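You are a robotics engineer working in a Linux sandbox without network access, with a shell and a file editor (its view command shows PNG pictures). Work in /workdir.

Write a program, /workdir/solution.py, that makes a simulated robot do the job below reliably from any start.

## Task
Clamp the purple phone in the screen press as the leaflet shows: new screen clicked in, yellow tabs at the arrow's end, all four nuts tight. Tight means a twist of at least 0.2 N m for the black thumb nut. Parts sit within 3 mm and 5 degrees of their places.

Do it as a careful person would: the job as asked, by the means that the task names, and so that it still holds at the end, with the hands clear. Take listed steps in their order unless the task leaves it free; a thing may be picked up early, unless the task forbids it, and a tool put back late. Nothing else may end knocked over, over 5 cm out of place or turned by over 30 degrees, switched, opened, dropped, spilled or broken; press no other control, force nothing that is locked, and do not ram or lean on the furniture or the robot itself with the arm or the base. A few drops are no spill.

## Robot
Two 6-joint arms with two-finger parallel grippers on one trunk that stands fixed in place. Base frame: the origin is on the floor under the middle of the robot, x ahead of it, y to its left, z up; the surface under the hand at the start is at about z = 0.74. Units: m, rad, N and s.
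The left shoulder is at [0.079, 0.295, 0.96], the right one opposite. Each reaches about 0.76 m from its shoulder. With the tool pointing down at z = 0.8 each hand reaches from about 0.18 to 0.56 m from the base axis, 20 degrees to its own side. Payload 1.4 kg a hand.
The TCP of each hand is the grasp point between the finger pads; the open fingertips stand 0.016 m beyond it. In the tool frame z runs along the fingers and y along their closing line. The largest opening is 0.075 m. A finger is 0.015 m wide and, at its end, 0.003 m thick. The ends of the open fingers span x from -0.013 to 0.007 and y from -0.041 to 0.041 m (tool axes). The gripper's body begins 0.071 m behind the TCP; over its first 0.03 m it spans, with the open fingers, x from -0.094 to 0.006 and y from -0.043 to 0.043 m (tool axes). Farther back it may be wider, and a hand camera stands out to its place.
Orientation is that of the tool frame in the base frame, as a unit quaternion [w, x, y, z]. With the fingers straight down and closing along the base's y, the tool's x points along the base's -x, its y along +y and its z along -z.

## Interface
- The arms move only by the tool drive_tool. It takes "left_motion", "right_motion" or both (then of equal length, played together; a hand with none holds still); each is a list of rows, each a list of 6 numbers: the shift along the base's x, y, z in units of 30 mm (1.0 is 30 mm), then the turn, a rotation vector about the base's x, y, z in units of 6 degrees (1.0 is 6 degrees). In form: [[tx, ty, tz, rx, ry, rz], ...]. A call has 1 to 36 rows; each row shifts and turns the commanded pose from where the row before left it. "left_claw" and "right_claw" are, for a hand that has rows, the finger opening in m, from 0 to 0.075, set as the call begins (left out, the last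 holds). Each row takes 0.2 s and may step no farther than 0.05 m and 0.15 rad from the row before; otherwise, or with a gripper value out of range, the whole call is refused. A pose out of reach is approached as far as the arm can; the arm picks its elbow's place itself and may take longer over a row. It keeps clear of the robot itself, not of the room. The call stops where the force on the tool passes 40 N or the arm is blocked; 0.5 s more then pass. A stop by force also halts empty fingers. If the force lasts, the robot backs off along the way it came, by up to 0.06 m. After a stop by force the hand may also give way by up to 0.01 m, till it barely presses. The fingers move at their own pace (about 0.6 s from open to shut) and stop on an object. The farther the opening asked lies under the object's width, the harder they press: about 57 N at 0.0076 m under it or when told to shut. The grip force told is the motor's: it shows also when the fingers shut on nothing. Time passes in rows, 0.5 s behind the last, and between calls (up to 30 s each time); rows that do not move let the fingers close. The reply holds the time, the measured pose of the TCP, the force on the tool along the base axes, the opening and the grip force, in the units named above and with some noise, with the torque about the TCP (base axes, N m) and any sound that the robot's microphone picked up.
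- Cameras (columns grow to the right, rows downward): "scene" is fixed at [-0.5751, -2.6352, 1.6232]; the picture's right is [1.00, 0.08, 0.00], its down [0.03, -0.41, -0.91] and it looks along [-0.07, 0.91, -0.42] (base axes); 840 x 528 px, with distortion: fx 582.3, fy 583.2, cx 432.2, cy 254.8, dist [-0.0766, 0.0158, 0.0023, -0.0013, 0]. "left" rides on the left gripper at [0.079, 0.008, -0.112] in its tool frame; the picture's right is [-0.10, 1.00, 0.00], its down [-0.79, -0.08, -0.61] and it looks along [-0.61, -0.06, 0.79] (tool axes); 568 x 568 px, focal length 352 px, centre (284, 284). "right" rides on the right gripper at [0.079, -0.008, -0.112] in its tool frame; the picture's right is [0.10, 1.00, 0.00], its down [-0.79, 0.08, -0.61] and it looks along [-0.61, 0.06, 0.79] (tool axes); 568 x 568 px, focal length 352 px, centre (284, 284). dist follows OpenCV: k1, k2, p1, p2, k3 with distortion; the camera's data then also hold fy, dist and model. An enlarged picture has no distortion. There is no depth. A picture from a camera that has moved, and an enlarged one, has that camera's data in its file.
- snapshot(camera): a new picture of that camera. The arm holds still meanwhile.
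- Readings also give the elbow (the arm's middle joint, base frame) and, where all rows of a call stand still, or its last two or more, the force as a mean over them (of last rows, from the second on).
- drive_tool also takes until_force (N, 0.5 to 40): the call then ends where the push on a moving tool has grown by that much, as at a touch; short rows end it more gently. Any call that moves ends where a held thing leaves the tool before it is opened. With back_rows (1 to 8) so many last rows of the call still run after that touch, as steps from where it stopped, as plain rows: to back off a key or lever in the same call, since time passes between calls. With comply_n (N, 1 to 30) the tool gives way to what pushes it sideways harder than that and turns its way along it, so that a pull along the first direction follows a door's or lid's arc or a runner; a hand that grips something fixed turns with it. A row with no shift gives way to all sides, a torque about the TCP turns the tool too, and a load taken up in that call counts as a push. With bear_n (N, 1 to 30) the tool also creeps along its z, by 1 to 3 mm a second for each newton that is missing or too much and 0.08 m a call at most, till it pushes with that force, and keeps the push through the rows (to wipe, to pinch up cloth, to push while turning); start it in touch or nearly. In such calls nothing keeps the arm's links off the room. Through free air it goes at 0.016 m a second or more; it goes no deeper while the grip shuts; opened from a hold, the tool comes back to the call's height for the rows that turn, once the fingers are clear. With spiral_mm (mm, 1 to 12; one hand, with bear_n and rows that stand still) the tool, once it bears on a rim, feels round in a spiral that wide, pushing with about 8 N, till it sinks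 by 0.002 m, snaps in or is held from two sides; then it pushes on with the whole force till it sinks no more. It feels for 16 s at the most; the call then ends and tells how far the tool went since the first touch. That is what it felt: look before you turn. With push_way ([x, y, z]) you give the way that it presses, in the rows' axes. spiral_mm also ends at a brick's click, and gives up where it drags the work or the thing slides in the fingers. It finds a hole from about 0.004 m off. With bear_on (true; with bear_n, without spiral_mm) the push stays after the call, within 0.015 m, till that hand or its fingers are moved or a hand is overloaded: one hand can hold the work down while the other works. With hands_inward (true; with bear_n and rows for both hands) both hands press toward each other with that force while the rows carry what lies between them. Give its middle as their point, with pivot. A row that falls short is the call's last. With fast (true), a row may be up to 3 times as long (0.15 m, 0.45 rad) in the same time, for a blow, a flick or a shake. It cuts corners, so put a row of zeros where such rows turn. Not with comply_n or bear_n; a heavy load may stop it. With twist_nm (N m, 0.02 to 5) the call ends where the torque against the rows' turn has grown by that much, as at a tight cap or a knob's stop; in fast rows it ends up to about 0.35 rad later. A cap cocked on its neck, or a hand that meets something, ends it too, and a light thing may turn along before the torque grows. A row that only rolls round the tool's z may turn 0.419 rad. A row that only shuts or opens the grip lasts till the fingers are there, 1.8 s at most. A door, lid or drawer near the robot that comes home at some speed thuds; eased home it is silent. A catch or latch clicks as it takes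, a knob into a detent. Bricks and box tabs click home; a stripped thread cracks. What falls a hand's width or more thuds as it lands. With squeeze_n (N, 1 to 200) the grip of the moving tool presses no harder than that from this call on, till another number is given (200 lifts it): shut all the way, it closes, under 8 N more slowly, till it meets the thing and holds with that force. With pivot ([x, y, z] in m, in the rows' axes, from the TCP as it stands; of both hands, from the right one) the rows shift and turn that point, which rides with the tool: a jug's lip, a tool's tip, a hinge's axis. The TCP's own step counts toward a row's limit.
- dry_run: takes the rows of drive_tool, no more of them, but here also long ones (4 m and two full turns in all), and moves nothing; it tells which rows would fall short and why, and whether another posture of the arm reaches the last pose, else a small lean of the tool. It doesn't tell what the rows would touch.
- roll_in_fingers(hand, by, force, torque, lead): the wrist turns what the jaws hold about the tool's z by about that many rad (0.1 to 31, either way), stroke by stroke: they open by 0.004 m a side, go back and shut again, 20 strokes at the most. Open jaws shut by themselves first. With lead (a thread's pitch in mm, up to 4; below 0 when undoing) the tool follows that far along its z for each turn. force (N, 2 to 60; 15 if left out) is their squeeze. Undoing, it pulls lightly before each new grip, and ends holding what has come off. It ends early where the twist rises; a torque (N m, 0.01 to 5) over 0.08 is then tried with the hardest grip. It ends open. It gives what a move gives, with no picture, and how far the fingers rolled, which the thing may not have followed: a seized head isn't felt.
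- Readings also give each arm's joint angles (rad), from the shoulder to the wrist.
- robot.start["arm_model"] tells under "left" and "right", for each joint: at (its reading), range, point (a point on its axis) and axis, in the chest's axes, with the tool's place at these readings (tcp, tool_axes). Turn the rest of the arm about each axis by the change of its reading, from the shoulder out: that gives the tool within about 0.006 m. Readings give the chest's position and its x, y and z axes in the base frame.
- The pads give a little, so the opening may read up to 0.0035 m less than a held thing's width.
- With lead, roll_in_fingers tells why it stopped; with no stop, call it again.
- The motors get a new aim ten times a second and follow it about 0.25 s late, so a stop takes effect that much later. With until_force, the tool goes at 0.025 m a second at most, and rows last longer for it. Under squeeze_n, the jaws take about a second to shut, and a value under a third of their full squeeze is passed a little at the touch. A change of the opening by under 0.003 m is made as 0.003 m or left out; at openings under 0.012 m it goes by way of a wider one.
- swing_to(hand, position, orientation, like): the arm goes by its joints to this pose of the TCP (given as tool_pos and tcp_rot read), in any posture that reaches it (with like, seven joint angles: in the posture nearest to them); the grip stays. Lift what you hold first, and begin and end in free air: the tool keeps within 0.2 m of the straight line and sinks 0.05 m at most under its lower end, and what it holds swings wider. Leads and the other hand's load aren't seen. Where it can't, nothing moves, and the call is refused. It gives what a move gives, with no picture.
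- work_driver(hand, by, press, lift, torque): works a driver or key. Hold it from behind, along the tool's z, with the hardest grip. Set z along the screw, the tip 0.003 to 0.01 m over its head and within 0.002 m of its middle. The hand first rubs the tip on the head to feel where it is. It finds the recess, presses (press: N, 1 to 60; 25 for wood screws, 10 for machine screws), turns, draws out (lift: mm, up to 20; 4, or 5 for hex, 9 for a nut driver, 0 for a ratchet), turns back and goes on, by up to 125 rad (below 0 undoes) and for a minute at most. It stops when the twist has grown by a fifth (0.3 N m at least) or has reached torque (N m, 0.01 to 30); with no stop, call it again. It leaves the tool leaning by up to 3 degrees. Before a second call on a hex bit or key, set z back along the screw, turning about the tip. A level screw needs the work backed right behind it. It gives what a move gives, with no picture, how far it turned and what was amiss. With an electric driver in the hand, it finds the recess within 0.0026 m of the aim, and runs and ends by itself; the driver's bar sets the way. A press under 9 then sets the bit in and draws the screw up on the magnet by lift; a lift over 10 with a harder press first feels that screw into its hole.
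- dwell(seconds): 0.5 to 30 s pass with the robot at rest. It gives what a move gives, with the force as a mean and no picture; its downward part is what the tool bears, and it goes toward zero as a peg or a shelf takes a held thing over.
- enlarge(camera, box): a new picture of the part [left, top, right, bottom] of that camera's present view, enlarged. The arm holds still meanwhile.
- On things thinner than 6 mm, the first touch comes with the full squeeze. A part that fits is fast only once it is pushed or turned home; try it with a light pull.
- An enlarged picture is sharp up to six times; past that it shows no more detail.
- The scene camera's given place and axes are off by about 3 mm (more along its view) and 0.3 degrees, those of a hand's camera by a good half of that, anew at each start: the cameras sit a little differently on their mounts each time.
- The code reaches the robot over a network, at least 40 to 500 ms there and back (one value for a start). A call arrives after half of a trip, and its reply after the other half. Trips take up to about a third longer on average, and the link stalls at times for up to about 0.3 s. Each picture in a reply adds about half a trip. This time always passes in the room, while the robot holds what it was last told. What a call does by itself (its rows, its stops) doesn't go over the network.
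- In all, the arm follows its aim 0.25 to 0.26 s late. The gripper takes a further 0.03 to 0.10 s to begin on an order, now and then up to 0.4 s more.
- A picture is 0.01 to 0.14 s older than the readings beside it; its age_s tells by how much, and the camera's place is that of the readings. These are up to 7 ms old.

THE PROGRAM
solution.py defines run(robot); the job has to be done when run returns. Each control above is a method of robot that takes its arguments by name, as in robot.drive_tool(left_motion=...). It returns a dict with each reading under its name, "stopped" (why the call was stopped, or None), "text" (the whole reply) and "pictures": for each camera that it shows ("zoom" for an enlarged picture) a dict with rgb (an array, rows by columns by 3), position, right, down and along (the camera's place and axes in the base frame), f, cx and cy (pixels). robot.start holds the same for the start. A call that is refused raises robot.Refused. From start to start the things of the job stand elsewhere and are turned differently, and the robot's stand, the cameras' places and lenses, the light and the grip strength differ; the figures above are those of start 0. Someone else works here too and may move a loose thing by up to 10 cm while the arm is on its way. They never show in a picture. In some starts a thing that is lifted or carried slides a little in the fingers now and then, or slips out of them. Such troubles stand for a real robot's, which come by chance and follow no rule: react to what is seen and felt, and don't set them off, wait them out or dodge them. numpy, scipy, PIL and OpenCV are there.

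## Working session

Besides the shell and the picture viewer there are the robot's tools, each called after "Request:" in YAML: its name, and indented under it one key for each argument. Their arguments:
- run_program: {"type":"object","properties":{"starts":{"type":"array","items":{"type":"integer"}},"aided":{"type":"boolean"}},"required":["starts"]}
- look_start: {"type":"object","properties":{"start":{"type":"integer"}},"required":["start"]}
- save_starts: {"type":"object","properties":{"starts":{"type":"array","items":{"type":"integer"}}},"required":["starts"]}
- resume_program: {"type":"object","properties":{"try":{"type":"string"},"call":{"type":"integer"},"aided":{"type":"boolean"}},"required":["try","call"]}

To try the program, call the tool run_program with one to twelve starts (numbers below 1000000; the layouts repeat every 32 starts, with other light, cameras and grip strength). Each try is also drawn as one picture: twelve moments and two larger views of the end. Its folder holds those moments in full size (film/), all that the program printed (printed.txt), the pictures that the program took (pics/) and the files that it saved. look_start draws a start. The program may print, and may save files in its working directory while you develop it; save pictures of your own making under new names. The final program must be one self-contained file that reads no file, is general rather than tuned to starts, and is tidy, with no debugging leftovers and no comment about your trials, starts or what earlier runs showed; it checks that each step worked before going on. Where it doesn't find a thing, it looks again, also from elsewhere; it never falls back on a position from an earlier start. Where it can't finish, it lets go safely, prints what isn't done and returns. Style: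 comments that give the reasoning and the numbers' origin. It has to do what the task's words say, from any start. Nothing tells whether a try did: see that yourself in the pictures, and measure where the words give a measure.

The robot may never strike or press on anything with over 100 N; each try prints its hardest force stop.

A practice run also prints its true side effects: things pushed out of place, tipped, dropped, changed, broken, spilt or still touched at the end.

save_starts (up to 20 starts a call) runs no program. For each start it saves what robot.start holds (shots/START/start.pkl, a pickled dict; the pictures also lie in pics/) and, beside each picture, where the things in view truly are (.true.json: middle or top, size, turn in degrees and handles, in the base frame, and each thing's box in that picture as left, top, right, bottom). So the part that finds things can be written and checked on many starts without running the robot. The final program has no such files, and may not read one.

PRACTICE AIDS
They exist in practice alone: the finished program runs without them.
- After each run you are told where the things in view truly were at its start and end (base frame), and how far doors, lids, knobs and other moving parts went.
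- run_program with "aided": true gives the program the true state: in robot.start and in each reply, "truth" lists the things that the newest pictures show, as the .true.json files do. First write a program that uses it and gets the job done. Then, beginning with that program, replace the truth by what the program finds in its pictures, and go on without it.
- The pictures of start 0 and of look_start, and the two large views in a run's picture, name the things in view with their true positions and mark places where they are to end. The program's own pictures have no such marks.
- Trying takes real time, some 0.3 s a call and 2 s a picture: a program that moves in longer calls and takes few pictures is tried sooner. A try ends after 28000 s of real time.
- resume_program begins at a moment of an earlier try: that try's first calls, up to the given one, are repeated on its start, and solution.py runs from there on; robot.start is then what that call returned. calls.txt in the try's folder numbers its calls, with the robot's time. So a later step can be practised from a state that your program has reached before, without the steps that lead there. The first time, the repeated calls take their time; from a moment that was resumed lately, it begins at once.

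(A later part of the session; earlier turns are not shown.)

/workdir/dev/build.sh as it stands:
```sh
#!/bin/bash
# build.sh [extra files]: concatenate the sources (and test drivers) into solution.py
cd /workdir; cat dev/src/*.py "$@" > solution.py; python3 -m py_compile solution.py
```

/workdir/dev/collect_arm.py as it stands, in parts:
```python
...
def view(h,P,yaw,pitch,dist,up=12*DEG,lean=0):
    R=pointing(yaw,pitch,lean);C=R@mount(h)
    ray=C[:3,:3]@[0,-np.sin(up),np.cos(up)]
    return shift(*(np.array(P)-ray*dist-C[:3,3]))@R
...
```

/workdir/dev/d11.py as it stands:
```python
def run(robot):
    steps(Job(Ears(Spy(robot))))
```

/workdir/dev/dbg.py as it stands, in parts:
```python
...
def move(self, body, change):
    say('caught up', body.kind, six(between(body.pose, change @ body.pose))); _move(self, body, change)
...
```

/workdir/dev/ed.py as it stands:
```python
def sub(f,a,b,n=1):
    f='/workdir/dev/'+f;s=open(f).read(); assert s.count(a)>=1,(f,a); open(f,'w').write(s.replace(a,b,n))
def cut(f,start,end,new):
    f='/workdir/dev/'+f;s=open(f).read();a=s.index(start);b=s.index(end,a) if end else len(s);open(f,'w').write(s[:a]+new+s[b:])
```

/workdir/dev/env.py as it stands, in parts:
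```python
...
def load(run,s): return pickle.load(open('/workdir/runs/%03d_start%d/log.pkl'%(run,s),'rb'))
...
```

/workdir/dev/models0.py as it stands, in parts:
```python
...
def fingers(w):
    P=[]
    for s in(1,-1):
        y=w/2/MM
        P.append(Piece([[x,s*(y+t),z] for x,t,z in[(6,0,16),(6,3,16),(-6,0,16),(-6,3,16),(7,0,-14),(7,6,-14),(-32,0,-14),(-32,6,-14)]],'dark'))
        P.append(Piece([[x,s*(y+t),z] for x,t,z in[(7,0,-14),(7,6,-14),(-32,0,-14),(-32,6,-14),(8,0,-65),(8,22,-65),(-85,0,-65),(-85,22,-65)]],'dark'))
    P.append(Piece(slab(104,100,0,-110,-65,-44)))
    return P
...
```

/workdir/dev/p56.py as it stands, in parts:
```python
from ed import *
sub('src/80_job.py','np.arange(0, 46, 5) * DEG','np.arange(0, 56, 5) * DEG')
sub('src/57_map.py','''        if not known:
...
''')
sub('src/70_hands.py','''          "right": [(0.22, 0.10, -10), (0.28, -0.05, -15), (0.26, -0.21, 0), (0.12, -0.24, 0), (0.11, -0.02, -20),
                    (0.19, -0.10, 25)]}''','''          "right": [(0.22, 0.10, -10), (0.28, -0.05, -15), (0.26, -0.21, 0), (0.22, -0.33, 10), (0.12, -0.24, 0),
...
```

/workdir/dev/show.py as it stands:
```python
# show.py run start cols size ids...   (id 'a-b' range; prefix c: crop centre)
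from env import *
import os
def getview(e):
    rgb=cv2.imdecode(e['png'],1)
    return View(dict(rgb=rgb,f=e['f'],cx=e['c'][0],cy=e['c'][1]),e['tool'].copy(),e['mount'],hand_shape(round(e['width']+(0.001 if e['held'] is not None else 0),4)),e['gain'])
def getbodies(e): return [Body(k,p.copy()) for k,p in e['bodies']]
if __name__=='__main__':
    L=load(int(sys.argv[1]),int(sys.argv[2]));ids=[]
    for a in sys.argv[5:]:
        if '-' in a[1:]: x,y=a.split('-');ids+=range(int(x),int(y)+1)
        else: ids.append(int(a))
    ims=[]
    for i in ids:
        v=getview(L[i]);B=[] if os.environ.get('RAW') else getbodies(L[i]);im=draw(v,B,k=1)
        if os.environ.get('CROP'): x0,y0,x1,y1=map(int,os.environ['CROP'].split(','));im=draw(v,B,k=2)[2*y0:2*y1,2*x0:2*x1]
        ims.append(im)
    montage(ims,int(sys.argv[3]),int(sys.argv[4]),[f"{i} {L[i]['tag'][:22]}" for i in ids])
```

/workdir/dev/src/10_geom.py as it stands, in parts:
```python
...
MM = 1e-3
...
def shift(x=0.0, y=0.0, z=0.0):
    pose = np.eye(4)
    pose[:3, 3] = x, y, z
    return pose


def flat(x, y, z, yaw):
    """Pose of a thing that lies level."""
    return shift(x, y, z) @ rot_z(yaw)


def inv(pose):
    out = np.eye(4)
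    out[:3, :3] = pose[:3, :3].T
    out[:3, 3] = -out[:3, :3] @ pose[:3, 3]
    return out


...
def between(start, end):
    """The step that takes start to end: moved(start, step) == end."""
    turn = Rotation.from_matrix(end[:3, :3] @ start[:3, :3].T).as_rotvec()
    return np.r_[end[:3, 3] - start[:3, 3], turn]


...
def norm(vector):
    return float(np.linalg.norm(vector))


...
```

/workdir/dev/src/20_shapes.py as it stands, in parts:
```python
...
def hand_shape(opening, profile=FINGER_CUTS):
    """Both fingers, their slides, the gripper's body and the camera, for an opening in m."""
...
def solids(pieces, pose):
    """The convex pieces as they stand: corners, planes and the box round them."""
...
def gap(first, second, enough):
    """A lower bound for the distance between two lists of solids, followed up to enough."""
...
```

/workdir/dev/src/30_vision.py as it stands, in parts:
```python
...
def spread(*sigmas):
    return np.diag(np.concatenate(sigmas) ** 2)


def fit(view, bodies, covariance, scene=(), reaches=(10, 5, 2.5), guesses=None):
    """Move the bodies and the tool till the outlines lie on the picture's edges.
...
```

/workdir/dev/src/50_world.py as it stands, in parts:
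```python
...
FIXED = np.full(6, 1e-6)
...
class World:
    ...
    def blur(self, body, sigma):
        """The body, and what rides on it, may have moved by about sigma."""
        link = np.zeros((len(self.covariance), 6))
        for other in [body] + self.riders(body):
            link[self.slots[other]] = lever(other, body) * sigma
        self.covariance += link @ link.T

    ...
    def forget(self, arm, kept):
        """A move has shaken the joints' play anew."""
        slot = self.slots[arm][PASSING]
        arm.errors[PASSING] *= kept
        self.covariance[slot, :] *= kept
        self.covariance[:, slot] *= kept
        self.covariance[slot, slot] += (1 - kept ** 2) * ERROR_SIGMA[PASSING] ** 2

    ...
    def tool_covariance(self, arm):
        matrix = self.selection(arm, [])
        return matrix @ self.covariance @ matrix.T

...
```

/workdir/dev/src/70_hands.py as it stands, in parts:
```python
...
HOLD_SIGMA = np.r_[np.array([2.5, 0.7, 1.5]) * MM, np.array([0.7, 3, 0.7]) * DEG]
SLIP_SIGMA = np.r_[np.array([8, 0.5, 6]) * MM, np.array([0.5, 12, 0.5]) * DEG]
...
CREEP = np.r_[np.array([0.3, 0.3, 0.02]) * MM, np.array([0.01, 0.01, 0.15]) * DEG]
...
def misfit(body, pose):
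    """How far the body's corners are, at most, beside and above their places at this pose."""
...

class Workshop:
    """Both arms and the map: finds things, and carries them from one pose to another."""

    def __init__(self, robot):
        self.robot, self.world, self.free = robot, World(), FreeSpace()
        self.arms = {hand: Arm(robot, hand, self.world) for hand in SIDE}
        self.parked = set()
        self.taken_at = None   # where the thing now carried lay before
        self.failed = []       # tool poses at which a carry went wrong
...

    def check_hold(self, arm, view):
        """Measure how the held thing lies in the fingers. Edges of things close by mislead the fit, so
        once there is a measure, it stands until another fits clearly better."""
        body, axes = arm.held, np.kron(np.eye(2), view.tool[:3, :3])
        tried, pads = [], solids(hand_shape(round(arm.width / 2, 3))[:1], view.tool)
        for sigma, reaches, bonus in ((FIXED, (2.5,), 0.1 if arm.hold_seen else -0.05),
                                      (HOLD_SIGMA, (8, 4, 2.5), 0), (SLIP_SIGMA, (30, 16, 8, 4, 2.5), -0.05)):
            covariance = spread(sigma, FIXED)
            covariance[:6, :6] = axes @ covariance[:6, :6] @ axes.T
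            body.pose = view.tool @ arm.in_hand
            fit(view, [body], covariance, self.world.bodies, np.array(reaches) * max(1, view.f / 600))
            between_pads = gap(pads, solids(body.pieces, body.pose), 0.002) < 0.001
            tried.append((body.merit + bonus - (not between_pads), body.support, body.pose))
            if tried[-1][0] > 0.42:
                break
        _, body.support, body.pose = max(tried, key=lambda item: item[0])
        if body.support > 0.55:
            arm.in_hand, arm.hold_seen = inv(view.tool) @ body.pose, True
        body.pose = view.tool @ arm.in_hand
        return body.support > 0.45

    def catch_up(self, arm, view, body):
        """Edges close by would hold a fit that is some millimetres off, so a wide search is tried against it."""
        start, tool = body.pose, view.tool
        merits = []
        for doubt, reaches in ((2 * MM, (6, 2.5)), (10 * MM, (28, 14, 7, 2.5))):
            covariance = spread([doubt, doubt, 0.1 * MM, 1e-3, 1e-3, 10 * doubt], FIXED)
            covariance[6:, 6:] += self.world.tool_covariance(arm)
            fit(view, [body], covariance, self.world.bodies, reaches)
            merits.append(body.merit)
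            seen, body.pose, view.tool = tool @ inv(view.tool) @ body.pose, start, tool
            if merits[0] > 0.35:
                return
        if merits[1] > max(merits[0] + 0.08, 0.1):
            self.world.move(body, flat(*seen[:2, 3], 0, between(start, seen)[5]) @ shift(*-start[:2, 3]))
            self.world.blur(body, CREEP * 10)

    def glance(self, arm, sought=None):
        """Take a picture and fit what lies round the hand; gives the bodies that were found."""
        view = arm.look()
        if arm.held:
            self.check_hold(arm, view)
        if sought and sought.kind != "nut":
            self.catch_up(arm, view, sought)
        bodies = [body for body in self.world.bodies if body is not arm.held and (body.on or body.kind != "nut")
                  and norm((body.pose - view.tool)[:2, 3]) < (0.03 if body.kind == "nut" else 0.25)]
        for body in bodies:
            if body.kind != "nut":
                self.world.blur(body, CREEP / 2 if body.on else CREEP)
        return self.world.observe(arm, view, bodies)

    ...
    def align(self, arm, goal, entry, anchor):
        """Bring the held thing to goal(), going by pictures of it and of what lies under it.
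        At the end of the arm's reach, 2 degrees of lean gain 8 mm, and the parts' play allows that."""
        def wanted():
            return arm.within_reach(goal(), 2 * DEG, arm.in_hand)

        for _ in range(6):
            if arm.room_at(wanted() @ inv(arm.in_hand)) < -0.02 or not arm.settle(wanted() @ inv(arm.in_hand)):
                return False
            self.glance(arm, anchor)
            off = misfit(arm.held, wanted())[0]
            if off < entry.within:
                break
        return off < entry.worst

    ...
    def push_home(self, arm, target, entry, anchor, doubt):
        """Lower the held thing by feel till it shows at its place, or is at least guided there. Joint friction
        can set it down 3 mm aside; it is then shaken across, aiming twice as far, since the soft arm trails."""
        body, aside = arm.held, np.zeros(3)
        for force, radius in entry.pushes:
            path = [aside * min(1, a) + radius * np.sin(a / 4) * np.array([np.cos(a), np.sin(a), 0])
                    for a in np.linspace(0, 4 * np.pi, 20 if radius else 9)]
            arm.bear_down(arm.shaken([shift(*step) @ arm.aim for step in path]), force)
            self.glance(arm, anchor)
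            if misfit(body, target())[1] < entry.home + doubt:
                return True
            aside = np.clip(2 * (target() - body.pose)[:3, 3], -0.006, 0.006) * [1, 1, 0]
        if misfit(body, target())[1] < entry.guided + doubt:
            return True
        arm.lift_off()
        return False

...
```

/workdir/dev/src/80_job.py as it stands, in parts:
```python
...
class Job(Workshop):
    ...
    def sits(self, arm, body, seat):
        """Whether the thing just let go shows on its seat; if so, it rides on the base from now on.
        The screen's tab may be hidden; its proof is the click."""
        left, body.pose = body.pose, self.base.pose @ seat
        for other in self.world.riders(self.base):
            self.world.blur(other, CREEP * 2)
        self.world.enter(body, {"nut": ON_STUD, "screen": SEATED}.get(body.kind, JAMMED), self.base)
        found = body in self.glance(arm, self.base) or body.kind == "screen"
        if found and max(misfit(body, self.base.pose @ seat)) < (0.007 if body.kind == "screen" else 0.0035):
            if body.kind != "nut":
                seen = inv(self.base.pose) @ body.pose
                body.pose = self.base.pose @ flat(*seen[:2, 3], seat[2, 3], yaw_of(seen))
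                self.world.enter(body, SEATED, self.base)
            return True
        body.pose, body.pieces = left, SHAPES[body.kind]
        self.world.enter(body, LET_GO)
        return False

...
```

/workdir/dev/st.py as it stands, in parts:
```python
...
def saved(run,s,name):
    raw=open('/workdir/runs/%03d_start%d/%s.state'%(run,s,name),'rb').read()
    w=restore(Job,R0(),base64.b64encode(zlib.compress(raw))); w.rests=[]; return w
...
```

```bash
cd /workdir/dev; cat > p57.py <<'E'
from ed import *
sub('src/70_hands.py','''class Workshop:''','''def other_starts(body):
    """The lower edge of the plate's end face can pass for the upper one, so its fit is also begun farther along."""
    return [body.pose @ shift(along * MM) for along in (4, -4, 8, -8, 12, -12)] if body.kind == "plate" else []


class Workshop:''')
cut('src/70_hands.py','    def check_hold(','    def glance(','''    def check_hold(self, arm, view):
        """Measure how the held thing lies in the fingers. Edges of things close by mislead the fit, so once
        there is a measure, it stands until another fits clearly better and is centred between the pads."""
        body, axes = arm.held, np.kron(np.eye(2), view.tool[:3, :3])
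        start = body.pose = view.tool @ arm.in_hand
        tried, pads = [], solids(hand_shape(round(arm.width / 2, 3))[:1], view.tool)
        searches = [(start, FIXED, (2.5,), 0.1 if arm.hold_seen else -0.05), (start, HOLD_SIGMA, (8, 4, 2.5), 0),
                    (start, SLIP_SIGMA, (30, 16, 8, 4, 2.5), -0.05)]
        for guess, sigma, reaches, bonus in searches + [(pose, SLIP_SIGMA, (8, 4, 2.5), -0.05) for pose in other_starts(body)]:
            covariance, body.pose = spread(sigma, FIXED), start
            covariance[:6, :6] = axes @ covariance[:6, :6] @ axes.T
            fit(view, [body], covariance, self.world.bodies, np.array(reaches) * max(1, view.f / 600), {body: guess})
            off_centre = abs((body.pose - start)[:3, 3] @ view.tool[:3, 1]) / MM
            between_pads = gap(pads, solids(body.pieces, body.pose), 0.002) < 0.001
            tried.append((body.merit + bonus - 0.15 * max(0.0, off_centre - 1) - (not between_pads), body.support, body.pose))
            if tried[-1][0] > 0.42:
                break
        _, body.support, body.pose = max(tried, key=lambda item: item[0])
        if body.support > 0.55:
            arm.in_hand, arm.hold_seen = inv(view.tool) @ body.pose, True
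        body.pose = view.tool @ arm.in_hand

    def catch_up(self, arm, view, body):
        """Edges close by would hold a fit that is some millimetres off, so wider searches are tried against it."""
        start, tool, tried = body.pose, view.tool, []
        searches = [(start, 2 * MM, (6, 2.5)), (start, 10 * MM, (28, 14, 7, 2.5))]
        for guess, doubt, reaches in searches + [(pose, 10 * MM, (8, 4, 2.5)) for pose in other_starts(body)]:
            covariance = spread([doubt, doubt, 0.1 * MM, 1e-3, 1e-3, 10 * doubt], FIXED)
            covariance[6:, 6:] += self.world.tool_covariance(arm)
            fit(view, [body], covariance, self.world.bodies, reaches, {body: guess})
            tried.append((body.merit, tool @ inv(view.tool) @ body.pose))
            body.pose, view.tool = start, tool
            if tried[0][0] > 0.35:
                return
        merit, seen = max(tried, key=lambda item: item[0])
        if merit > max(tried[0][0] + 0.08, 0.1):
            self.world.move(body, flat(*seen[:2, 3], 0, between(start, seen)[5]) @ shift(*-start[:2, 3]))
            self.world.blur(body, CREEP * 10)

''')
sub('src/70_hands.py','''    def glance(self, arm, sought=None):''','''    def glance(self, arm, *sought):''')
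sub('src/70_hands.py','''        if sought and sought.kind != "nut":
            self.catch_up(arm, view, sought)
''','''        for body in sought:
            if body and body.kind != "nut":
                self.catch_up(arm, view, body)
''')
sub('src/80_job.py','''found = body in self.glance(arm, self.base) or''','''found = body in self.glance(arm, self.base, body if body.kind == "plate" else None) or''')
sub('src/70_hands.py','''            self.glance(arm, anchor)
            if misfit(body, target())[1] < entry.home + doubt:
                return True
''','''            self.glance(arm, anchor)
            beside, above = misfit(body, target())
            if beside < entry.worst + 0.003 and above < entry.home + doubt:
                return True
''')
sub('src/70_hands.py','''        if misfit(body, target())[1] < entry.guided + doubt:''','''        if beside < entry.worst + 0.003 and above < entry.guided + doubt:''')
E
python3 p57.py; grep -n "check_hold" src/*.py; cat > t50.py <<'E'
# plate fits on logged pictures: what the multi-start changes
from show import *
from st import saved
import multiprocessing as mp
def one(name):
    run,s=int(name[:3]),int(name[9:])
    try: w=saved(run,s,'pad'); L=load(run,s); c0=NC(run,s,'pad'); 
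    except Exception as e: return name+' '+str(e)[:40]
    try: c1=NC(run,s,'plate')
    except: c1=9999
    out=[]
    for i,e in enumerate(L):
        if not(c0<e['call']<=c1 and e['tag'].startswith('glance')): continue
        v=getview(e); B=getbodies(e); p=[b for b in B if b.kind=='plate']
        if not p: continue
        p=p[0]; a=w.arms[e['hand']]; a.reply=e['reply']; w.world.forget(a,0.0); w.world.bodies=B
        start=p.pose.copy()
        if e['held'] is not None:
            a.held=p; a.in_hand=inv(v.tool)@p.pose; a.hold_seen=True; h=a.in_hand
            w.check_hold(a,v); d=between(h,a.in_hand)[:3]/MM; a.held=None
            if norm(d)>2.5: out.append(f'{i}:held{d.round(0)}{p.support:.2f}')
        elif norm((p.pose-v.tool)[:2,3])<.15:
            w.world.blur=lambda *a:None
            w.catch_up(a,v,p); d=between(start,p.pose)[:3]/MM
            if norm(d)>2.5: out.append(f'{i}:lying{d.round(0)}')
    return name+' '+' '.join(out)
def NC(run,s,n): return pickle.load(open('/workdir/runs/%03d_start%d/%s.state'%(run,s,n),'rb'))['call']
if __name__=='__main__':
    names=sorted({p.split('/')[-2] for p in glob.glob('/workdir/runs/0[4-9]*/pad.state') if p.split('/')[-2][:3] in('040','043','055','064')})
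    for r in mp.Pool(2).map(one,names): print(r)
E
time python3 t50.py | cut -c1-420
```

```text
src/70_hands.py:232:    def check_hold(self, arm, view):
src/70_hands.py:275:            self.check_hold(arm, view)
040_start10 69:lying[-0. -4.  0.] 70:lying[-0. -6.  0.] 71:held[-5. -0.  3.]0.87
040_start13 
040_start15 
040_start19 
040_start21 
040_start24 
040_start26 
040_start29 
040_start4 
040_start5 
040_start8 
043_start15 
043_start21 
043_start26 
043_start8 
055_start0 
055_start11 
055_start2 
055_start23 
055_start29 
055_start30 
055_start6 
055_start7 
055_start9 
064_start12 
064_start14 57:lying[ 0. -6.  0.] 68:lying[13. -2.  0.]
064_start16 
064_start17 
064_start18 
064_start20 
064_start22 
064_start23 
064_start27 
064_start28 
064_start29 76:lying[ 4. 12.  0.]
064_start31 62:lying[ 0. -6.  0.] 63:lying[ 0. -8.  0.] 68:held[-6.  0.  4.]0.64 69:held[-6.  0.  4.]0.63
real	0m15.559s
user	0m27.294s
sys	0m0.602s
```

```bash
cd /workdir; dev/build.sh dev/dbg.py dev/d11.py
```

```text
(no output)
```

Request:
run_program:
  starts: [14,31,44,48,49,50,52,54,59,60,61,55]

```text
start 14: the program ran to its end; ended at 3049 s after 1120 calls; force stops 0; side effects: none; picture: runs/065_start14/film.png
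truly, at the start (base frame, m): screen press base middle [0.469, 0.28, 0.775], turned 169.0 degrees; purple phone middle [0.332, 0.557, 0.756], turned -93.0 degrees; yellow cushion pad middle [0.512, 0.549, 0.756], turned -93.0 degrees; pressure plate middle [0.555, 0.068, 0.757], turned -88.0 degrees; blue end stop middle [0.305, 0.369, 0.753], turned 94.0 degrees; red clamp bar middle [0.48, 0.065, 0.757], turned -88.0 degrees; blue end stop middle [0.283, 0.18, 0.753], turned 22.0 degrees; red clamp bar middle [0.425, 0.063, 0.757], turned -88.0 degrees; new black screen middle [0.422, 0.553, 0.753], turned -93.0 degrees; black thumb nut middle [0.389, 0.16, 0.753], turned -55.0 degrees; black thumb nut middle [0.364, 0.089, 0.753], turned -88.0 degrees; black thumb nut middle [0.289, 0.057, 0.748], turned -125.0 degrees; black thumb nut middle [0.45, -0.139, 0.748], turned -150.0 degrees; clamp rest middle [0.465, 0.064, 0.746], turned -88.0 degrees; phone rest middle [0.422, 0.553, 0.746], turned -93.0 degrees
truly, at the end (base frame, m): screen press base middle [0.469, 0.28, 0.775], turned 169.0 degrees; purple phone middle [0.468, 0.281, 0.766], turned 169.0 degrees; yellow cushion pad middle [0.468, 0.281, 0.774], turned 170.0 degrees; pressure plate middle [0.47, 0.28, 0.783], turned -10.0 degrees; blue end stop middle [0.537, 0.268, 0.769], turned -11.0 degrees; red clamp bar middle [0.504, 0.274, 0.793], turned 80.0 degrees; blue end stop middle [0.401, 0.293, 0.769], turned 169.0 degrees; red clamp bar middle [0.434, 0.287, 0.793], turned 79.0 degrees; black thumb nut middle [0.513, 0.319, 0.806], turned 31.0 degrees; black thumb nut middle [0.496, 0.228, 0.806], turned -32.0 degrees; black thumb nut middle [0.425, 0.242, 0.806], turned -4.0 degrees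; phone rest middle [0.422, 0.553, 0.746], turned -93.0 degrees; knurled thumb screw middle [0.458, -0.585, 0.783], turned -90.0 degrees; yellow rear shell middle [0.458, -0.64, 0.771], turned -90.0 degrees; screw stand middle [0.538, -0.44, 0.746], turned -90.0 degrees; rugged cellphone middle [0.458, -0.64, 0.766], turned -90.0 degrees

start 31: the program ran to its end; ended at 2058 s after 835 calls; force stops 0; side effects: none; picture: runs/065_start31/film.png
truly, at the start (base frame, m): screen press base middle [0.504, 0.241, 0.775], turned -94.0 degrees; purple phone middle [0.367, 0.535, 0.756], turned -94.0 degrees; yellow cushion pad middle [0.547, 0.523, 0.756], turned -94.0 degrees; pressure plate middle [0.543, -0.03, 0.757], turned -90.0 degrees; blue end stop middle [0.288, 0.219, 0.753], turned 2.0 degrees; red clamp bar middle [0.468, -0.03, 0.757], turned -90.0 degrees; blue end stop middle [0.385, 0.165, 0.753], turned 83.0 degrees; red clamp bar middle [0.413, -0.03, 0.757], turned -90.0 degrees; new black screen middle [0.457, 0.529, 0.753], turned -94.0 degrees; black thumb nut middle [0.314, 0.104, 0.748], turned 162.0 degrees; black thumb nut middle [0.267, 0.14, 0.748], turned 76.0 degrees; black thumb nut middle [0.37, -0.008, 0.753], turned 14.0 degrees; black thumb nut middle [0.416, -0.212, 0.748], turned -93.0 degrees; clamp rest middle [0.453, -0.03, 0.746], turned -90.0 degrees; phone rest middle [0.457, 0.529, 0.746], turned -94.0 degrees; leaflet middle [0.771, 0.232, 0.873], turned -82.0 degrees
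truly, at the end (base frame, m): screen press base middle [0.504, 0.241, 0.775], turned -94.0 degrees; purple phone middle [0.502, 0.242, 0.766], turned -94.0 degrees; yellow cushion pad middle [0.502, 0.243, 0.774], turned 86.0 degrees; pressure plate middle [0.503, 0.242, 0.783], turned 86.0 degrees; blue end stop middle [0.498, 0.173, 0.769], turned -94.0 degrees; red clamp bar middle [0.506, 0.278, 0.793], turned -4.0 degrees; blue end stop middle [0.508, 0.31, 0.769], turned 85.0 degrees; red clamp bar middle [0.5, 0.206, 0.793], turned -5.0 degrees; black thumb nut middle [0.552, 0.274, 0.807], turned 62.0 degrees; black thumb nut middle [0.547, 0.202, 0.807], turned 83.0 degrees; black thumb nut middle [0.46, 0.281, 0.807], turned -80.0 degrees; black thumb nut middle [0.455, 0.209, 0.807], turned -127.0 degrees; phone rest middle [0.457, 0.529, 0.746], turned -94.0 degrees; knurled thumb screw middle [0.458, -0.635, 0.783], turned -90.0 degrees; screw stand middle [0.538, -0.49, 0.746], turned -90.0 degrees; yellow rear shell middle [0.458, -0.69, 0.771], turned -90.0 degrees

start 44: the program ran to its end; ended at 2956 s after 1166 calls; force stops 0; side effects: none; picture: runs/065_start44/film.png
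truly, at the start (base frame, m): screen press base middle [0.496, 0.136, 0.775], turned -62.0 degrees; purple phone middle [0.343, 0.407, 0.756], turned -78.0 degrees; yellow cushion pad middle [0.519, 0.444, 0.756], turned -78.0 degrees; pressure plate middle [0.563, -0.155, 0.757], turned -89.0 degrees; blue end stop middle [0.326, 0.186, 0.753], turned 68.0 degrees; red clamp bar middle [0.488, -0.157, 0.757], turned -89.0 degrees; blue end stop middle [0.322, 0.07, 0.753], turned -180.0 degrees; red clamp bar middle [0.433, -0.158, 0.757], turned -89.0 degrees; new black screen middle [0.431, 0.426, 0.753], turned -78.0 degrees; black thumb nut middle [0.268, 0.033, 0.748], turned -164.0 degrees; black thumb nut middle [0.422, -0.067, 0.753], turned -162.0 degrees; black thumb nut middle [0.276, -0.077, 0.748], turned -28.0 degrees; black thumb nut middle [0.386, -0.169, 0.753], turned -76.0 degrees; clamp rest middle [0.473, -0.157, 0.746], turned -89.0 degrees; phone rest middle [0.431, 0.426, 0.746], turned -78.0 degrees
truly, at the end (base frame, m): screen press base middle [0.496, 0.136, 0.775], turned -62.0 degrees; purple phone middle [0.497, 0.136, 0.766], turned -62.0 degrees; yellow cushion pad middle [0.496, 0.136, 0.774], turned 118.0 degrees; pressure plate middle [0.498, 0.137, 0.783], turned 118.0 degrees; blue end stop middle [0.529, 0.076, 0.769], turned -62.0 degrees; red clamp bar middle [0.514, 0.105, 0.793], turned -152.0 degrees; blue end stop middle [0.464, 0.197, 0.769], turned 119.0 degrees; red clamp bar middle [0.479, 0.167, 0.793], turned 28.0 degrees; black thumb nut middle [0.52, 0.19, 0.807], turned 84.0 degrees; black thumb nut middle [0.554, 0.126, 0.807], turned -90.0 degrees; black thumb nut middle [0.473, 0.083, 0.807], turned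 -150.0 degrees; black thumb nut middle [0.439, 0.146, 0.807], turned 143.0 degrees; phone rest middle [0.431, 0.426, 0.746], turned -78.0 degrees; screw stand middle [0.538, -0.59, 0.746], turned -90.0 degrees; knurled thumb screw middle [0.458, -0.735, 0.783], turned -90.0 degrees; clamp rest middle [0.473, -0.157, 0.746], turned -89.0 degrees

start 48: the program ran to its end; ended at 3283 s after 1466 calls; force stops 0; side effects: none; picture: runs/065_start48/film.png
truly, at the start (base frame, m): screen press base middle [0.517, 0.073, 0.775], turned -110.0 degrees; purple phone middle [0.372, 0.341, 0.756], turned -84.0 degrees; yellow cushion pad middle [0.551, 0.36, 0.756], turned -84.0 degrees; pressure plate middle [0.565, -0.193, 0.757], turned -89.0 degrees; blue end stop middle [0.332, 0.084, 0.753], turned 109.0 degrees; red clamp bar middle [0.49, -0.195, 0.757], turned -89.0 degrees; blue end stop middle [0.369, -0.034, 0.753], turned -111.0 degrees; red clamp bar middle [0.435, -0.196, 0.757], turned -89.0 degrees; new black screen middle [0.462, 0.351, 0.753], turned -84.0 degrees; black thumb nut middle [0.435, -0.108, 0.753], turned 89.0 degrees; black thumb nut middle [0.271, -0.2, 0.748], turned 21.0 degrees; black thumb nut middle [0.397, -0.326, 0.753], turned 176.0 degrees; black thumb nut middle [0.273, -0.288, 0.748], turned -17.0 degrees; clamp rest middle [0.475, -0.196, 0.746], turned -89.0 degrees; phone rest middle [0.462, 0.351, 0.746], turned -84.0 degrees
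truly, at the end (base frame, m): screen press base middle [0.517, 0.073, 0.775], turned -110.0 degrees; purple phone middle [0.516, 0.072, 0.766], turned -110.0 degrees; yellow cushion pad middle [0.516, 0.072, 0.774], turned -110.0 degrees; pressure plate middle [0.518, 0.073, 0.783], turned -110.0 degrees; blue end stop middle [0.493, 0.008, 0.769], turned -110.0 degrees; red clamp bar middle [0.529, 0.108, 0.793], turned -20.0 degrees; red clamp bar middle [0.504, 0.04, 0.793], turned 160.0 degrees; new black screen middle [0.516, 0.072, 0.769], turned -110.0 degrees; black thumb nut middle [0.573, 0.091, 0.806], turned -63.0 degrees; black thumb nut middle [0.548, 0.023, 0.806], turned -118.0 degrees; black thumb nut middle [0.461, 0.055, 0.806], turned 83.0 degrees; phone rest middle [0.462, 0.351, 0.746], turned -84.0 degrees; clamp rest middle [0.475, -0.196, 0.746], turned -89.0 degrees; screw stand middle [0.538, -0.64, 0.746], turned -90.0 degrees; knurled thumb screw middle [0.458, -0.785, 0.783], turned -90.0 degrees

start 49: the program ran to its end; ended at 2910 s after 1193 calls; force stops 0; side effects: none; picture: runs/065_start49/film.png
truly, at the start (base frame, m): screen press base middle [0.508, 0.186, 0.775], turned 82.0 degrees; purple phone middle [0.342, 0.478, 0.756], turned -90.0 degrees; yellow cushion pad middle [0.522, 0.478, 0.756], turned -90.0 degrees; pressure plate middle [0.555, -0.064, 0.757], turned -94.0 degrees; blue end stop middle [0.372, 0.244, 0.753], turned -138.0 degrees; red clamp bar middle [0.48, -0.059, 0.757], turned -94.0 degrees; blue end stop middle [0.349, 0.144, 0.753], turned -55.0 degrees; red clamp bar middle [0.426, -0.055, 0.757], turned -94.0 degrees; new black screen middle [0.432, 0.478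, 0.753], turned -90.0 degrees; black thumb nut middle [0.288, 0.036, 0.748], turned 179.0 degrees; black thumb nut middle [0.275, -0.071, 0.748], turned 157.0 degrees; black thumb nut middle [0.313, -0.025, 0.753], turned 94.0 degrees; black thumb nut middle [0.291, -0.154, 0.748], turned -104.0 degrees; clamp rest middle [0.465, -0.058, 0.746], turned -94.0 degrees; phone rest middle [0.432, 0.478, 0.746], turned -90.0 degrees
truly, at the end (base frame, m): screen press base middle [0.508, 0.186, 0.775], turned 82.0 degrees; purple phone middle [0.509, 0.186, 0.766], turned 82.0 degrees; yellow cushion pad middle [0.509, 0.188, 0.774], turned 82.0 degrees; pressure plate middle [0.51, 0.188, 0.783], turned -98.0 degrees; blue end stop middle [0.518, 0.255, 0.769], turned 82.0 degrees; red clamp bar middle [0.512, 0.222, 0.793], turned -8.0 degrees; blue end stop middle [0.499, 0.118, 0.769], turned -99.0 degrees; red clamp bar middle [0.503, 0.151, 0.793], turned -9.0 degrees; new black screen middle [0.509, 0.186, 0.769], turned 82.0 degrees; black thumb nut middle [0.559, 0.215, 0.806], turned 115.0 degrees; black thumb nut middle [0.468, 0.229, 0.806], turned -163.0 degrees; black thumb nut middle [0.548, 0.144, 0.806], turned 121.0 degrees; black thumb nut middle [0.457, 0.157, 0.806], turned -62.0 degrees; phone rest middle [0.432, 0.478, 0.746], turned -90.0 degrees; screw stand middle [0.538, -0.54, 0.746], turned -90.0 degrees; yellow rear shell middle [0.458, -0.74, 0.771], turned -90.0 degrees

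start 50: the program ran to its end; ended at 224 s after 141 calls; force stops 0; side effects: none; picture: runs/065_start50/film.png
truly, at the start (base frame, m): screen press base middle [0.468, 0.029, 0.775], turned 14.0 degrees; purple phone middle [0.356, 0.353, 0.756], turned -69.0 degrees; yellow cushion pad middle [0.524, 0.418, 0.756], turned -69.0 degrees; pressure plate middle [0.543, -0.18, 0.757], turned -90.0 degrees; blue end stop middle [0.388, 0.167, 0.753], turned -5.0 degrees; red clamp bar middle [0.468, -0.18, 0.757], turned -90.0 degrees; blue end stop middle [0.305, 0.037, 0.753], turned -52.0 degrees; red clamp bar middle [0.413, -0.18, 0.757], turned -90.0 degrees; new black screen middle [0.44, 0.386, 0.753], turned -69.0 degrees; black thumb nut middle [0.282, -0.076, 0.748], turned -42.0 degrees; black thumb nut middle [0.299, -0.132, 0.753], turned -92.0 degrees; black thumb nut middle [0.348, -0.239, 0.753], turned 82.0 degrees; black thumb nut middle [0.3, -0.302, 0.748], turned -16.0 degrees; phone rest middle [0.44, 0.386, 0.746], turned -69.0 degrees; clamp rest middle [0.453, -0.18, 0.746], turned -90.0 degrees
truly, at the end (base frame, m): screen press base middle [0.468, 0.029, 0.775], turned 14.0 degrees; purple phone middle [0.356, 0.353, 0.756], turned -69.0 degrees; yellow cushion pad middle [0.524, 0.418, 0.756], turned -69.0 degrees; pressure plate middle [0.543, -0.18, 0.757], turned -90.0 degrees; blue end stop middle [0.388, 0.167, 0.753], turned -5.0 degrees; red clamp bar middle [0.468, -0.18, 0.757], turned -90.0 degrees; blue end stop middle [0.305, 0.037, 0.753], turned -52.0 degrees; red clamp bar middle [0.413, -0.18, 0.757], turned -90.0 degrees; new black screen middle [0.44, 0.386, 0.753], turned -69.0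 degrees; black thumb nut middle [0.299, -0.132, 0.753], turned -92.0 degrees; black thumb nut middle [0.348, -0.239, 0.753], turned 82.0 degrees; black thumb nut middle [0.3, -0.302, 0.748], turned -16.0 degrees; phone rest middle [0.44, 0.386, 0.746], turned -69.0 degrees; clamp rest middle [0.453, -0.18, 0.746], turned -90.0 degrees; screw stand middle [0.538, -0.64, 0.746], turned -90.0 degrees; knurled thumb screw middle [0.458, -0.785, 0.783], turned -90.0 degrees

start 52: the program ran to its end; ended at 2419 s after 1059 calls; force stops 0; side effects: none; picture: runs/065_start52/film.png
truly, at the start (base frame, m): screen press base middle [0.453, 0.15, 0.775], turned 102.0 degrees; purple phone middle [0.291, 0.391, 0.756], turned -90.0 degrees; yellow cushion pad middle [0.471, 0.391, 0.756], turned -90.0 degrees; pressure plate middle [0.491, -0.165, 0.757], turned -98.0 degrees; blue end stop middle [0.241, 0.222, 0.753], turned -156.0 degrees; red clamp bar middle [0.416, -0.155, 0.757], turned -98.0 degrees; blue end stop middle [0.28, 0.11, 0.753], turned 174.0 degrees; red clamp bar middle [0.362, -0.147, 0.757], turned -98.0 degrees; new black screen middle [0.381, 0.391, 0.753], turned -90.0 degrees; black thumb nut middle [0.416, -0.002, 0.748], turned -109.0 degrees; black thumb nut middle [0.306, -0.111, 0.753], turned -98.0 degrees; black thumb nut middle [0.216, -0.1, 0.748], turned -106.0 degrees; black thumb nut middle [0.279, -0.16, 0.753], turned -112.0 degrees; clamp rest middle [0.402, -0.152, 0.746], turned -98.0 degrees; phone rest middle [0.381, 0.391, 0.746], turned -90.0 degrees; leaflet middle [0.689, 0.046, 0.873], turned -92.0 degrees
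truly, at the end (base frame, m): screen press base middle [0.453, 0.15, 0.775], turned 101.0 degrees; purple phone middle [0.453, 0.151, 0.766], turned 102.0 degrees; yellow cushion pad middle [0.453, 0.152, 0.774], turned 101.0 degrees; pressure plate middle [0.454, 0.151, 0.783], turned 101.0 degrees; blue end stop middle [0.439, 0.218, 0.769], turned 102.0 degrees; red clamp bar middle [0.46, 0.116, 0.793], turned -169.0 degrees; blue end stop middle [0.467, 0.083, 0.769], turned -79.0 degrees; red clamp bar middle [0.445, 0.185, 0.793], turned 11.0 degrees; new black screen middle [0.453, 0.151, 0.769], turned 102.0 degrees; black thumb nut middle [0.505, 0.124, 0.806], turned -31.0 degrees; black thumb nut middle [0.491, 0.195, 0.806], turned -143.0 degrees; black thumb nut middle [0.415, 0.106, 0.806], turned -134.0 degrees; black thumb nut middle [0.4, 0.176, 0.806], turned -80.0 degrees; phone rest middle [0.381, 0.391, 0.746], turned -90.0 degrees; screw stand middle [0.488, -0.59, 0.746], turned -90.0 degrees; knurled thumb screw middle [0.408, -0.735, 0.783], turned -90.0 degrees

start 54: the program ran to its end; ended at 3130 s after 1369 calls; force stops 0; side effects: none; picture: runs/065_start54/film.png
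truly, at the start (base frame, m): screen press base middle [0.537, 0.238, 0.775], turned 87.0 degrees; purple phone middle [0.372, 0.52, 0.756], turned -84.0 degrees; yellow cushion pad middle [0.551, 0.538, 0.756], turned -84.0 degrees; pressure plate middle [0.561, -0.039, 0.757], turned -86.0 degrees; blue end stop middle [0.383, 0.26, 0.753], turned 134.0 degrees; red clamp bar middle [0.486, -0.045, 0.757], turned -86.0 degrees; blue end stop middle [0.354, 0.359, 0.753], turned 94.0 degrees; red clamp bar middle [0.431, -0.049, 0.757], turned -86.0 degrees; new black screen middle [0.462, 0.529, 0.753], turned -84.0 degrees; black thumb nut middle [0.287, 0.228, 0.748], turned -11.0 degrees; black thumb nut middle [0.386, -0.018, 0.753], turned 89.0 degrees; black thumb nut middle [0.294, -0.006, 0.748], turned -13.0 degrees; black thumb nut middle [0.371, -0.146, 0.753], turned -33.0 degrees; clamp rest middle [0.471, -0.046, 0.746], turned -86.0 degrees; phone rest middle [0.462, 0.529, 0.746], turned -84.0 degrees
truly, at the end (base frame, m): screen press base middle [0.537, 0.238, 0.775], turned 87.0 degrees; purple phone middle [0.537, 0.238, 0.766], turned 87.0 degrees; yellow cushion pad middle [0.538, 0.239, 0.774], turned 88.0 degrees; pressure plate middle [0.537, 0.237, 0.783], turned -93.0 degrees; blue end stop middle [0.541, 0.307, 0.769], turned 87.0 degrees; red clamp bar middle [0.539, 0.273, 0.793], turned -3.0 degrees; blue end stop middle [0.534, 0.169, 0.769], turned -93.0 degrees; red clamp bar middle [0.535, 0.202, 0.793], turned -4.0 degrees; new black screen middle [0.537, 0.238, 0.769], turned 88.0 degrees; black thumb nut middle [0.581, 0.2, 0.806], turned 21.0 degrees; black thumb nut middle [0.493, 0.276, 0.806], turned -82.0 degrees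; black thumb nut middle [0.489, 0.204, 0.806], turned -22.0 degrees; phone rest middle [0.462, 0.529, 0.746], turned -84.0 degrees; screw stand middle [0.538, -0.49, 0.746], turned -90.0 degrees; yellow rear shell middle [0.458, -0.69, 0.771], turned -90.0 degrees; rugged cellphone middle [0.458, -0.69, 0.766], turned -90.0 degrees

start 59: the program ran to its end; ended at 2664 s after 1076 calls; force stops 0; side effects: none; picture: runs/065_start59/film.png
truly, at the start (base frame, m): screen press base middle [0.518, 0.204, 0.775], turned -87.0 degrees; purple phone middle [0.368, 0.466, 0.756], turned -86.0 degrees; yellow cushion pad middle [0.547, 0.479, 0.756], turned -86.0 degrees; pressure plate middle [0.557, -0.071, 0.757], turned -90.0 degrees; blue end stop middle [0.401, 0.211, 0.753], turned 15.0 degrees; red clamp bar middle [0.482, -0.071, 0.757], turned -90.0 degrees; blue end stop middle [0.347, 0.12, 0.753], turned -14.0 degrees; red clamp bar middle [0.427, -0.072, 0.757], turned -90.0 degrees; new black screen middle [0.457, 0.473, 0.753], turned -86.0 degrees; black thumb nut middle [0.28, 0.011, 0.748], turned 57.0 degrees; black thumb nut middle [0.285, -0.111, 0.748], turned 30.0 degrees; black thumb nut middle [0.367, -0.1, 0.753], turned -90.0 degrees; black thumb nut middle [0.431, -0.259, 0.748], turned -107.0 degrees; clamp rest middle [0.467, -0.072, 0.746], turned -90.0 degrees; phone rest middle [0.457, 0.473, 0.746], turned -86.0 degrees; leaflet middle [0.749, 0.227, 0.873], turned -100.0 degrees
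truly, at the end (base frame, m): screen press base middle [0.518, 0.204, 0.775], turned -87.0 degrees; purple phone middle [0.519, 0.203, 0.766], turned -87.0 degrees; yellow cushion pad middle [0.518, 0.203, 0.774], turned -87.0 degrees; pressure plate middle [0.519, 0.203, 0.783], turned 93.0 degrees; blue end stop middle [0.521, 0.135, 0.769], turned -88.0 degrees; red clamp bar middle [0.52, 0.168, 0.793], turned 2.0 degrees; blue end stop middle [0.515, 0.272, 0.769], turned 94.0 degrees; red clamp bar middle [0.517, 0.24, 0.793], turned 2.0 degrees; black thumb nut middle [0.565, 0.17, 0.806], turned 18.0 degrees; black thumb nut middle [0.473, 0.166, 0.806], turned 169.0 degrees; black thumb nut middle [0.562, 0.242, 0.806], turned -165.0 degrees; black thumb nut middle [0.47, 0.238, 0.806], turned 172.0 degrees; phone rest middle [0.457, 0.473, 0.746], turned -86.0 degrees; screw stand middle [0.538, -0.54, 0.746], turned -90.0 degrees; knurled thumb screw middle [0.458, -0.685, 0.783], turned -90.0 degrees; yellow rear shell middle [0.458, -0.74, 0.771], turned -90.0 degrees

start 60: the program ran to its end; ended at 3594 s after 1463 calls; force stops 0; side effects: none; picture: runs/065_start60/film.png
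truly, at the start (base frame, m): screen press base middle [0.571, 0.141, 0.775], turned -88.0 degrees; purple phone middle [0.391, 0.42, 0.756], turned -92.0 degrees; yellow cushion pad middle [0.571, 0.415, 0.756], turned -92.0 degrees; pressure plate middle [0.571, -0.146, 0.757], turned -82.0 degrees; blue end stop middle [0.394, 0.068, 0.753], turned -104.0 degrees; red clamp bar middle [0.496, -0.157, 0.757], turned -82.0 degrees; blue end stop middle [0.402, 0.146, 0.753], turned 29.0 degrees; red clamp bar middle [0.442, -0.164, 0.757], turned -82.0 degrees; new black screen middle [0.481, 0.418, 0.753], turned -92.0 degrees; black thumb nut middle [0.375, 0.009, 0.748], turned -127.0 degrees; black thumb nut middle [0.481, 0.006, 0.748], turned 81.0 degrees; black thumb nut middle [0.391, -0.108, 0.753], turned 169.0 degrees; black thumb nut middle [0.302, -0.194, 0.748], turned -175.0 degrees; clamp rest middle [0.481, -0.159, 0.746], turned -82.0 degrees; phone rest middle [0.481, 0.418, 0.746], turned -92.0 degrees
truly, at the end (base frame, m): screen press base middle [0.571, 0.141, 0.775], turned -88.0 degrees; purple phone middle [0.571, 0.141, 0.766], turned -88.0 degrees; yellow cushion pad middle [0.572, 0.141, 0.774], turned 91.0 degrees; pressure plate middle [0.572, 0.14, 0.783], turned -88.0 degrees; blue end stop middle [0.569, 0.21, 0.769], turned 92.0 degrees; red clamp bar middle [0.573, 0.105, 0.793], turned -179.0 degrees; blue end stop middle [0.573, 0.073, 0.769], turned -88.0 degrees; red clamp bar middle [0.57, 0.177, 0.793], turned 1.0 degrees; new black screen middle [0.571, 0.141, 0.769], turned -88.0 degrees; black thumb nut middle [0.616, 0.179, 0.806], turned 7.0 degrees; black thumb nut middle [0.618, 0.107, 0.806], turned -123.0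 degrees; black thumb nut middle [0.526, 0.104, 0.806], turned 36.0 degrees; black thumb nut middle [0.524, 0.176, 0.806], turned -19.0 degrees; phone rest middle [0.481, 0.418, 0.746], turned -92.0 degrees; clamp rest middle [0.481, -0.159, 0.746], turned -82.0 degrees; screw stand middle [0.588, -0.59, 0.746], turned -90.0 degrees

start 61: the program ran to its end; ended at 3510 s after 1426 calls; force stops 0; side effects: none; picture: runs/065_start61/film.png
truly, at the start (base frame, m): screen press base middle [0.563, 0.185, 0.775], turned -3.0 degrees; purple phone middle [0.46, 0.544, 0.756], turned -97.0 degrees; yellow cushion pad middle [0.639, 0.523, 0.756], turned -97.0 degrees; pressure plate middle [0.661, -0.025, 0.757], turned -94.0 degrees; blue end stop middle [0.46, 0.316, 0.753], turned -11.0 degrees; red clamp bar middle [0.587, -0.02, 0.757], turned -94.0 degrees; blue end stop middle [0.4, 0.218, 0.753], turned -5.0 degrees; red clamp bar middle [0.532, -0.016, 0.757], turned -94.0 degrees; new black screen middle [0.55, 0.534, 0.753], turned -97.0 degrees; black thumb nut middle [0.549, 0.078, 0.753], turned 15.0 degrees; black thumb nut middle [0.384, -0.023, 0.748], turned 157.0 degrees; black thumb nut middle [0.46, -0.183, 0.748], turned -175.0 degrees; clamp rest middle [0.572, -0.019, 0.746], turned -94.0 degrees; phone rest middle [0.55, 0.534, 0.746], turned -97.0 degrees
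truly, at the end (base frame, m): screen press base middle [0.532, 0.186, 0.775], turned 14.0 degrees; purple phone middle [0.533, 0.185, 0.766], turned 14.0 degrees; yellow cushion pad middle [0.533, 0.186, 0.774], turned -167.0 degrees; pressure plate middle [0.533, 0.186, 0.783], turned -166.0 degrees; blue end stop middle [0.465, 0.169, 0.769], turned -166.0 degrees; red clamp bar middle [0.497, 0.177, 0.793], turned -76.0 degrees; blue end stop middle [0.599, 0.202, 0.769], turned 14.0 degrees; red clamp bar middle [0.567, 0.195, 0.793], turned -76.0 degrees; new black screen middle [0.533, 0.185, 0.769], turned 14.0 degrees; black thumb nut middle [0.555, 0.239, 0.806], turned 176.0 degrees; black thumb nut middle [0.508, 0.132, 0.806], turned 4.0 degrees; black thumb nut middle [0.486, 0.222, 0.806], turned 6.0 degrees; phone rest middle [0.55, 0.534, 0.746], turned -97.0 degrees; screw stand middle [0.638, -0.49, 0.746], turned -90.0 degrees; yellow rear shell middle [0.558, -0.69, 0.771], turned -90.0 degrees; rugged cellphone middle [0.558, -0.69, 0.766], turned -90.0 degrees

start 55: the program ran to its end; ended at 3147 s after 1379 calls; force stops 0; side effects: none; picture: runs/065_start55/film.png
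truly, at the start (base frame, m): screen press base middle [0.544, 0.088, 0.775], turned -8.0 degrees; purple phone middle [0.411, 0.328, 0.756], turned -70.0 degrees; yellow cushion pad middle [0.58, 0.389, 0.756], turned -70.0 degrees; pressure plate middle [0.596, -0.238, 0.757], turned -95.0 degrees; blue end stop middle [0.348, 0.133, 0.753], turned -105.0 degrees; red clamp bar middle [0.522, -0.231, 0.757], turned -95.0 degrees; blue end stop middle [0.383, 0.02, 0.753], turned 19.0 degrees; red clamp bar middle [0.467, -0.226, 0.757], turned -95.0 degrees; new black screen middle [0.496, 0.358, 0.753], turned -70.0 degrees; black thumb nut middle [0.593, -0.025, 0.748], turned 77.0 degrees; black thumb nut middle [0.399, -0.176, 0.753], turned 38.0 degrees; black thumb nut middle [0.405, -0.248, 0.753], turned -95.0 degrees; black thumb nut middle [0.537, -0.36, 0.753], turned -179.0 degrees; clamp rest middle [0.507, -0.23, 0.746], turned -95.0 degrees; knurled thumb screw middle [0.508, -0.785, 0.783], turned -90.0 degrees; screw stand middle [0.588, -0.64, 0.746], turned -90.0 degrees
truly, at the end (base frame, m): screen press base middle [0.509, 0.096, 0.775], turned 2.0 degrees; purple phone middle [0.509, 0.095, 0.766], turned 2.0 degrees; yellow cushion pad middle [0.507, 0.096, 0.774], turned 2.0 degrees; pressure plate middle [0.51, 0.094, 0.783], turned -178.0 degrees; blue end stop middle [0.44, 0.093, 0.769], turned -178.0 degrees; red clamp bar middle [0.473, 0.094, 0.793], turned -88.0 degrees; blue end stop middle [0.577, 0.098, 0.769], turned 2.0 degrees; red clamp bar middle [0.544, 0.098, 0.793], turned 92.0 degrees; black thumb nut middle [0.546, 0.051, 0.806], turned -73.0 degrees; black thumb nut middle [0.543, 0.143, 0.806], turned -158.0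 degrees; black thumb nut middle [0.471, 0.14, 0.806], turned 111.0 degrees; phone rest middle [0.496, 0.358, 0.746], turned -70.0 degrees; clamp rest middle [0.507, -0.23, 0.746], turned -95.0 degrees; screw stand middle [0.588, -0.64, 0.746], turned -90.0 degrees
```

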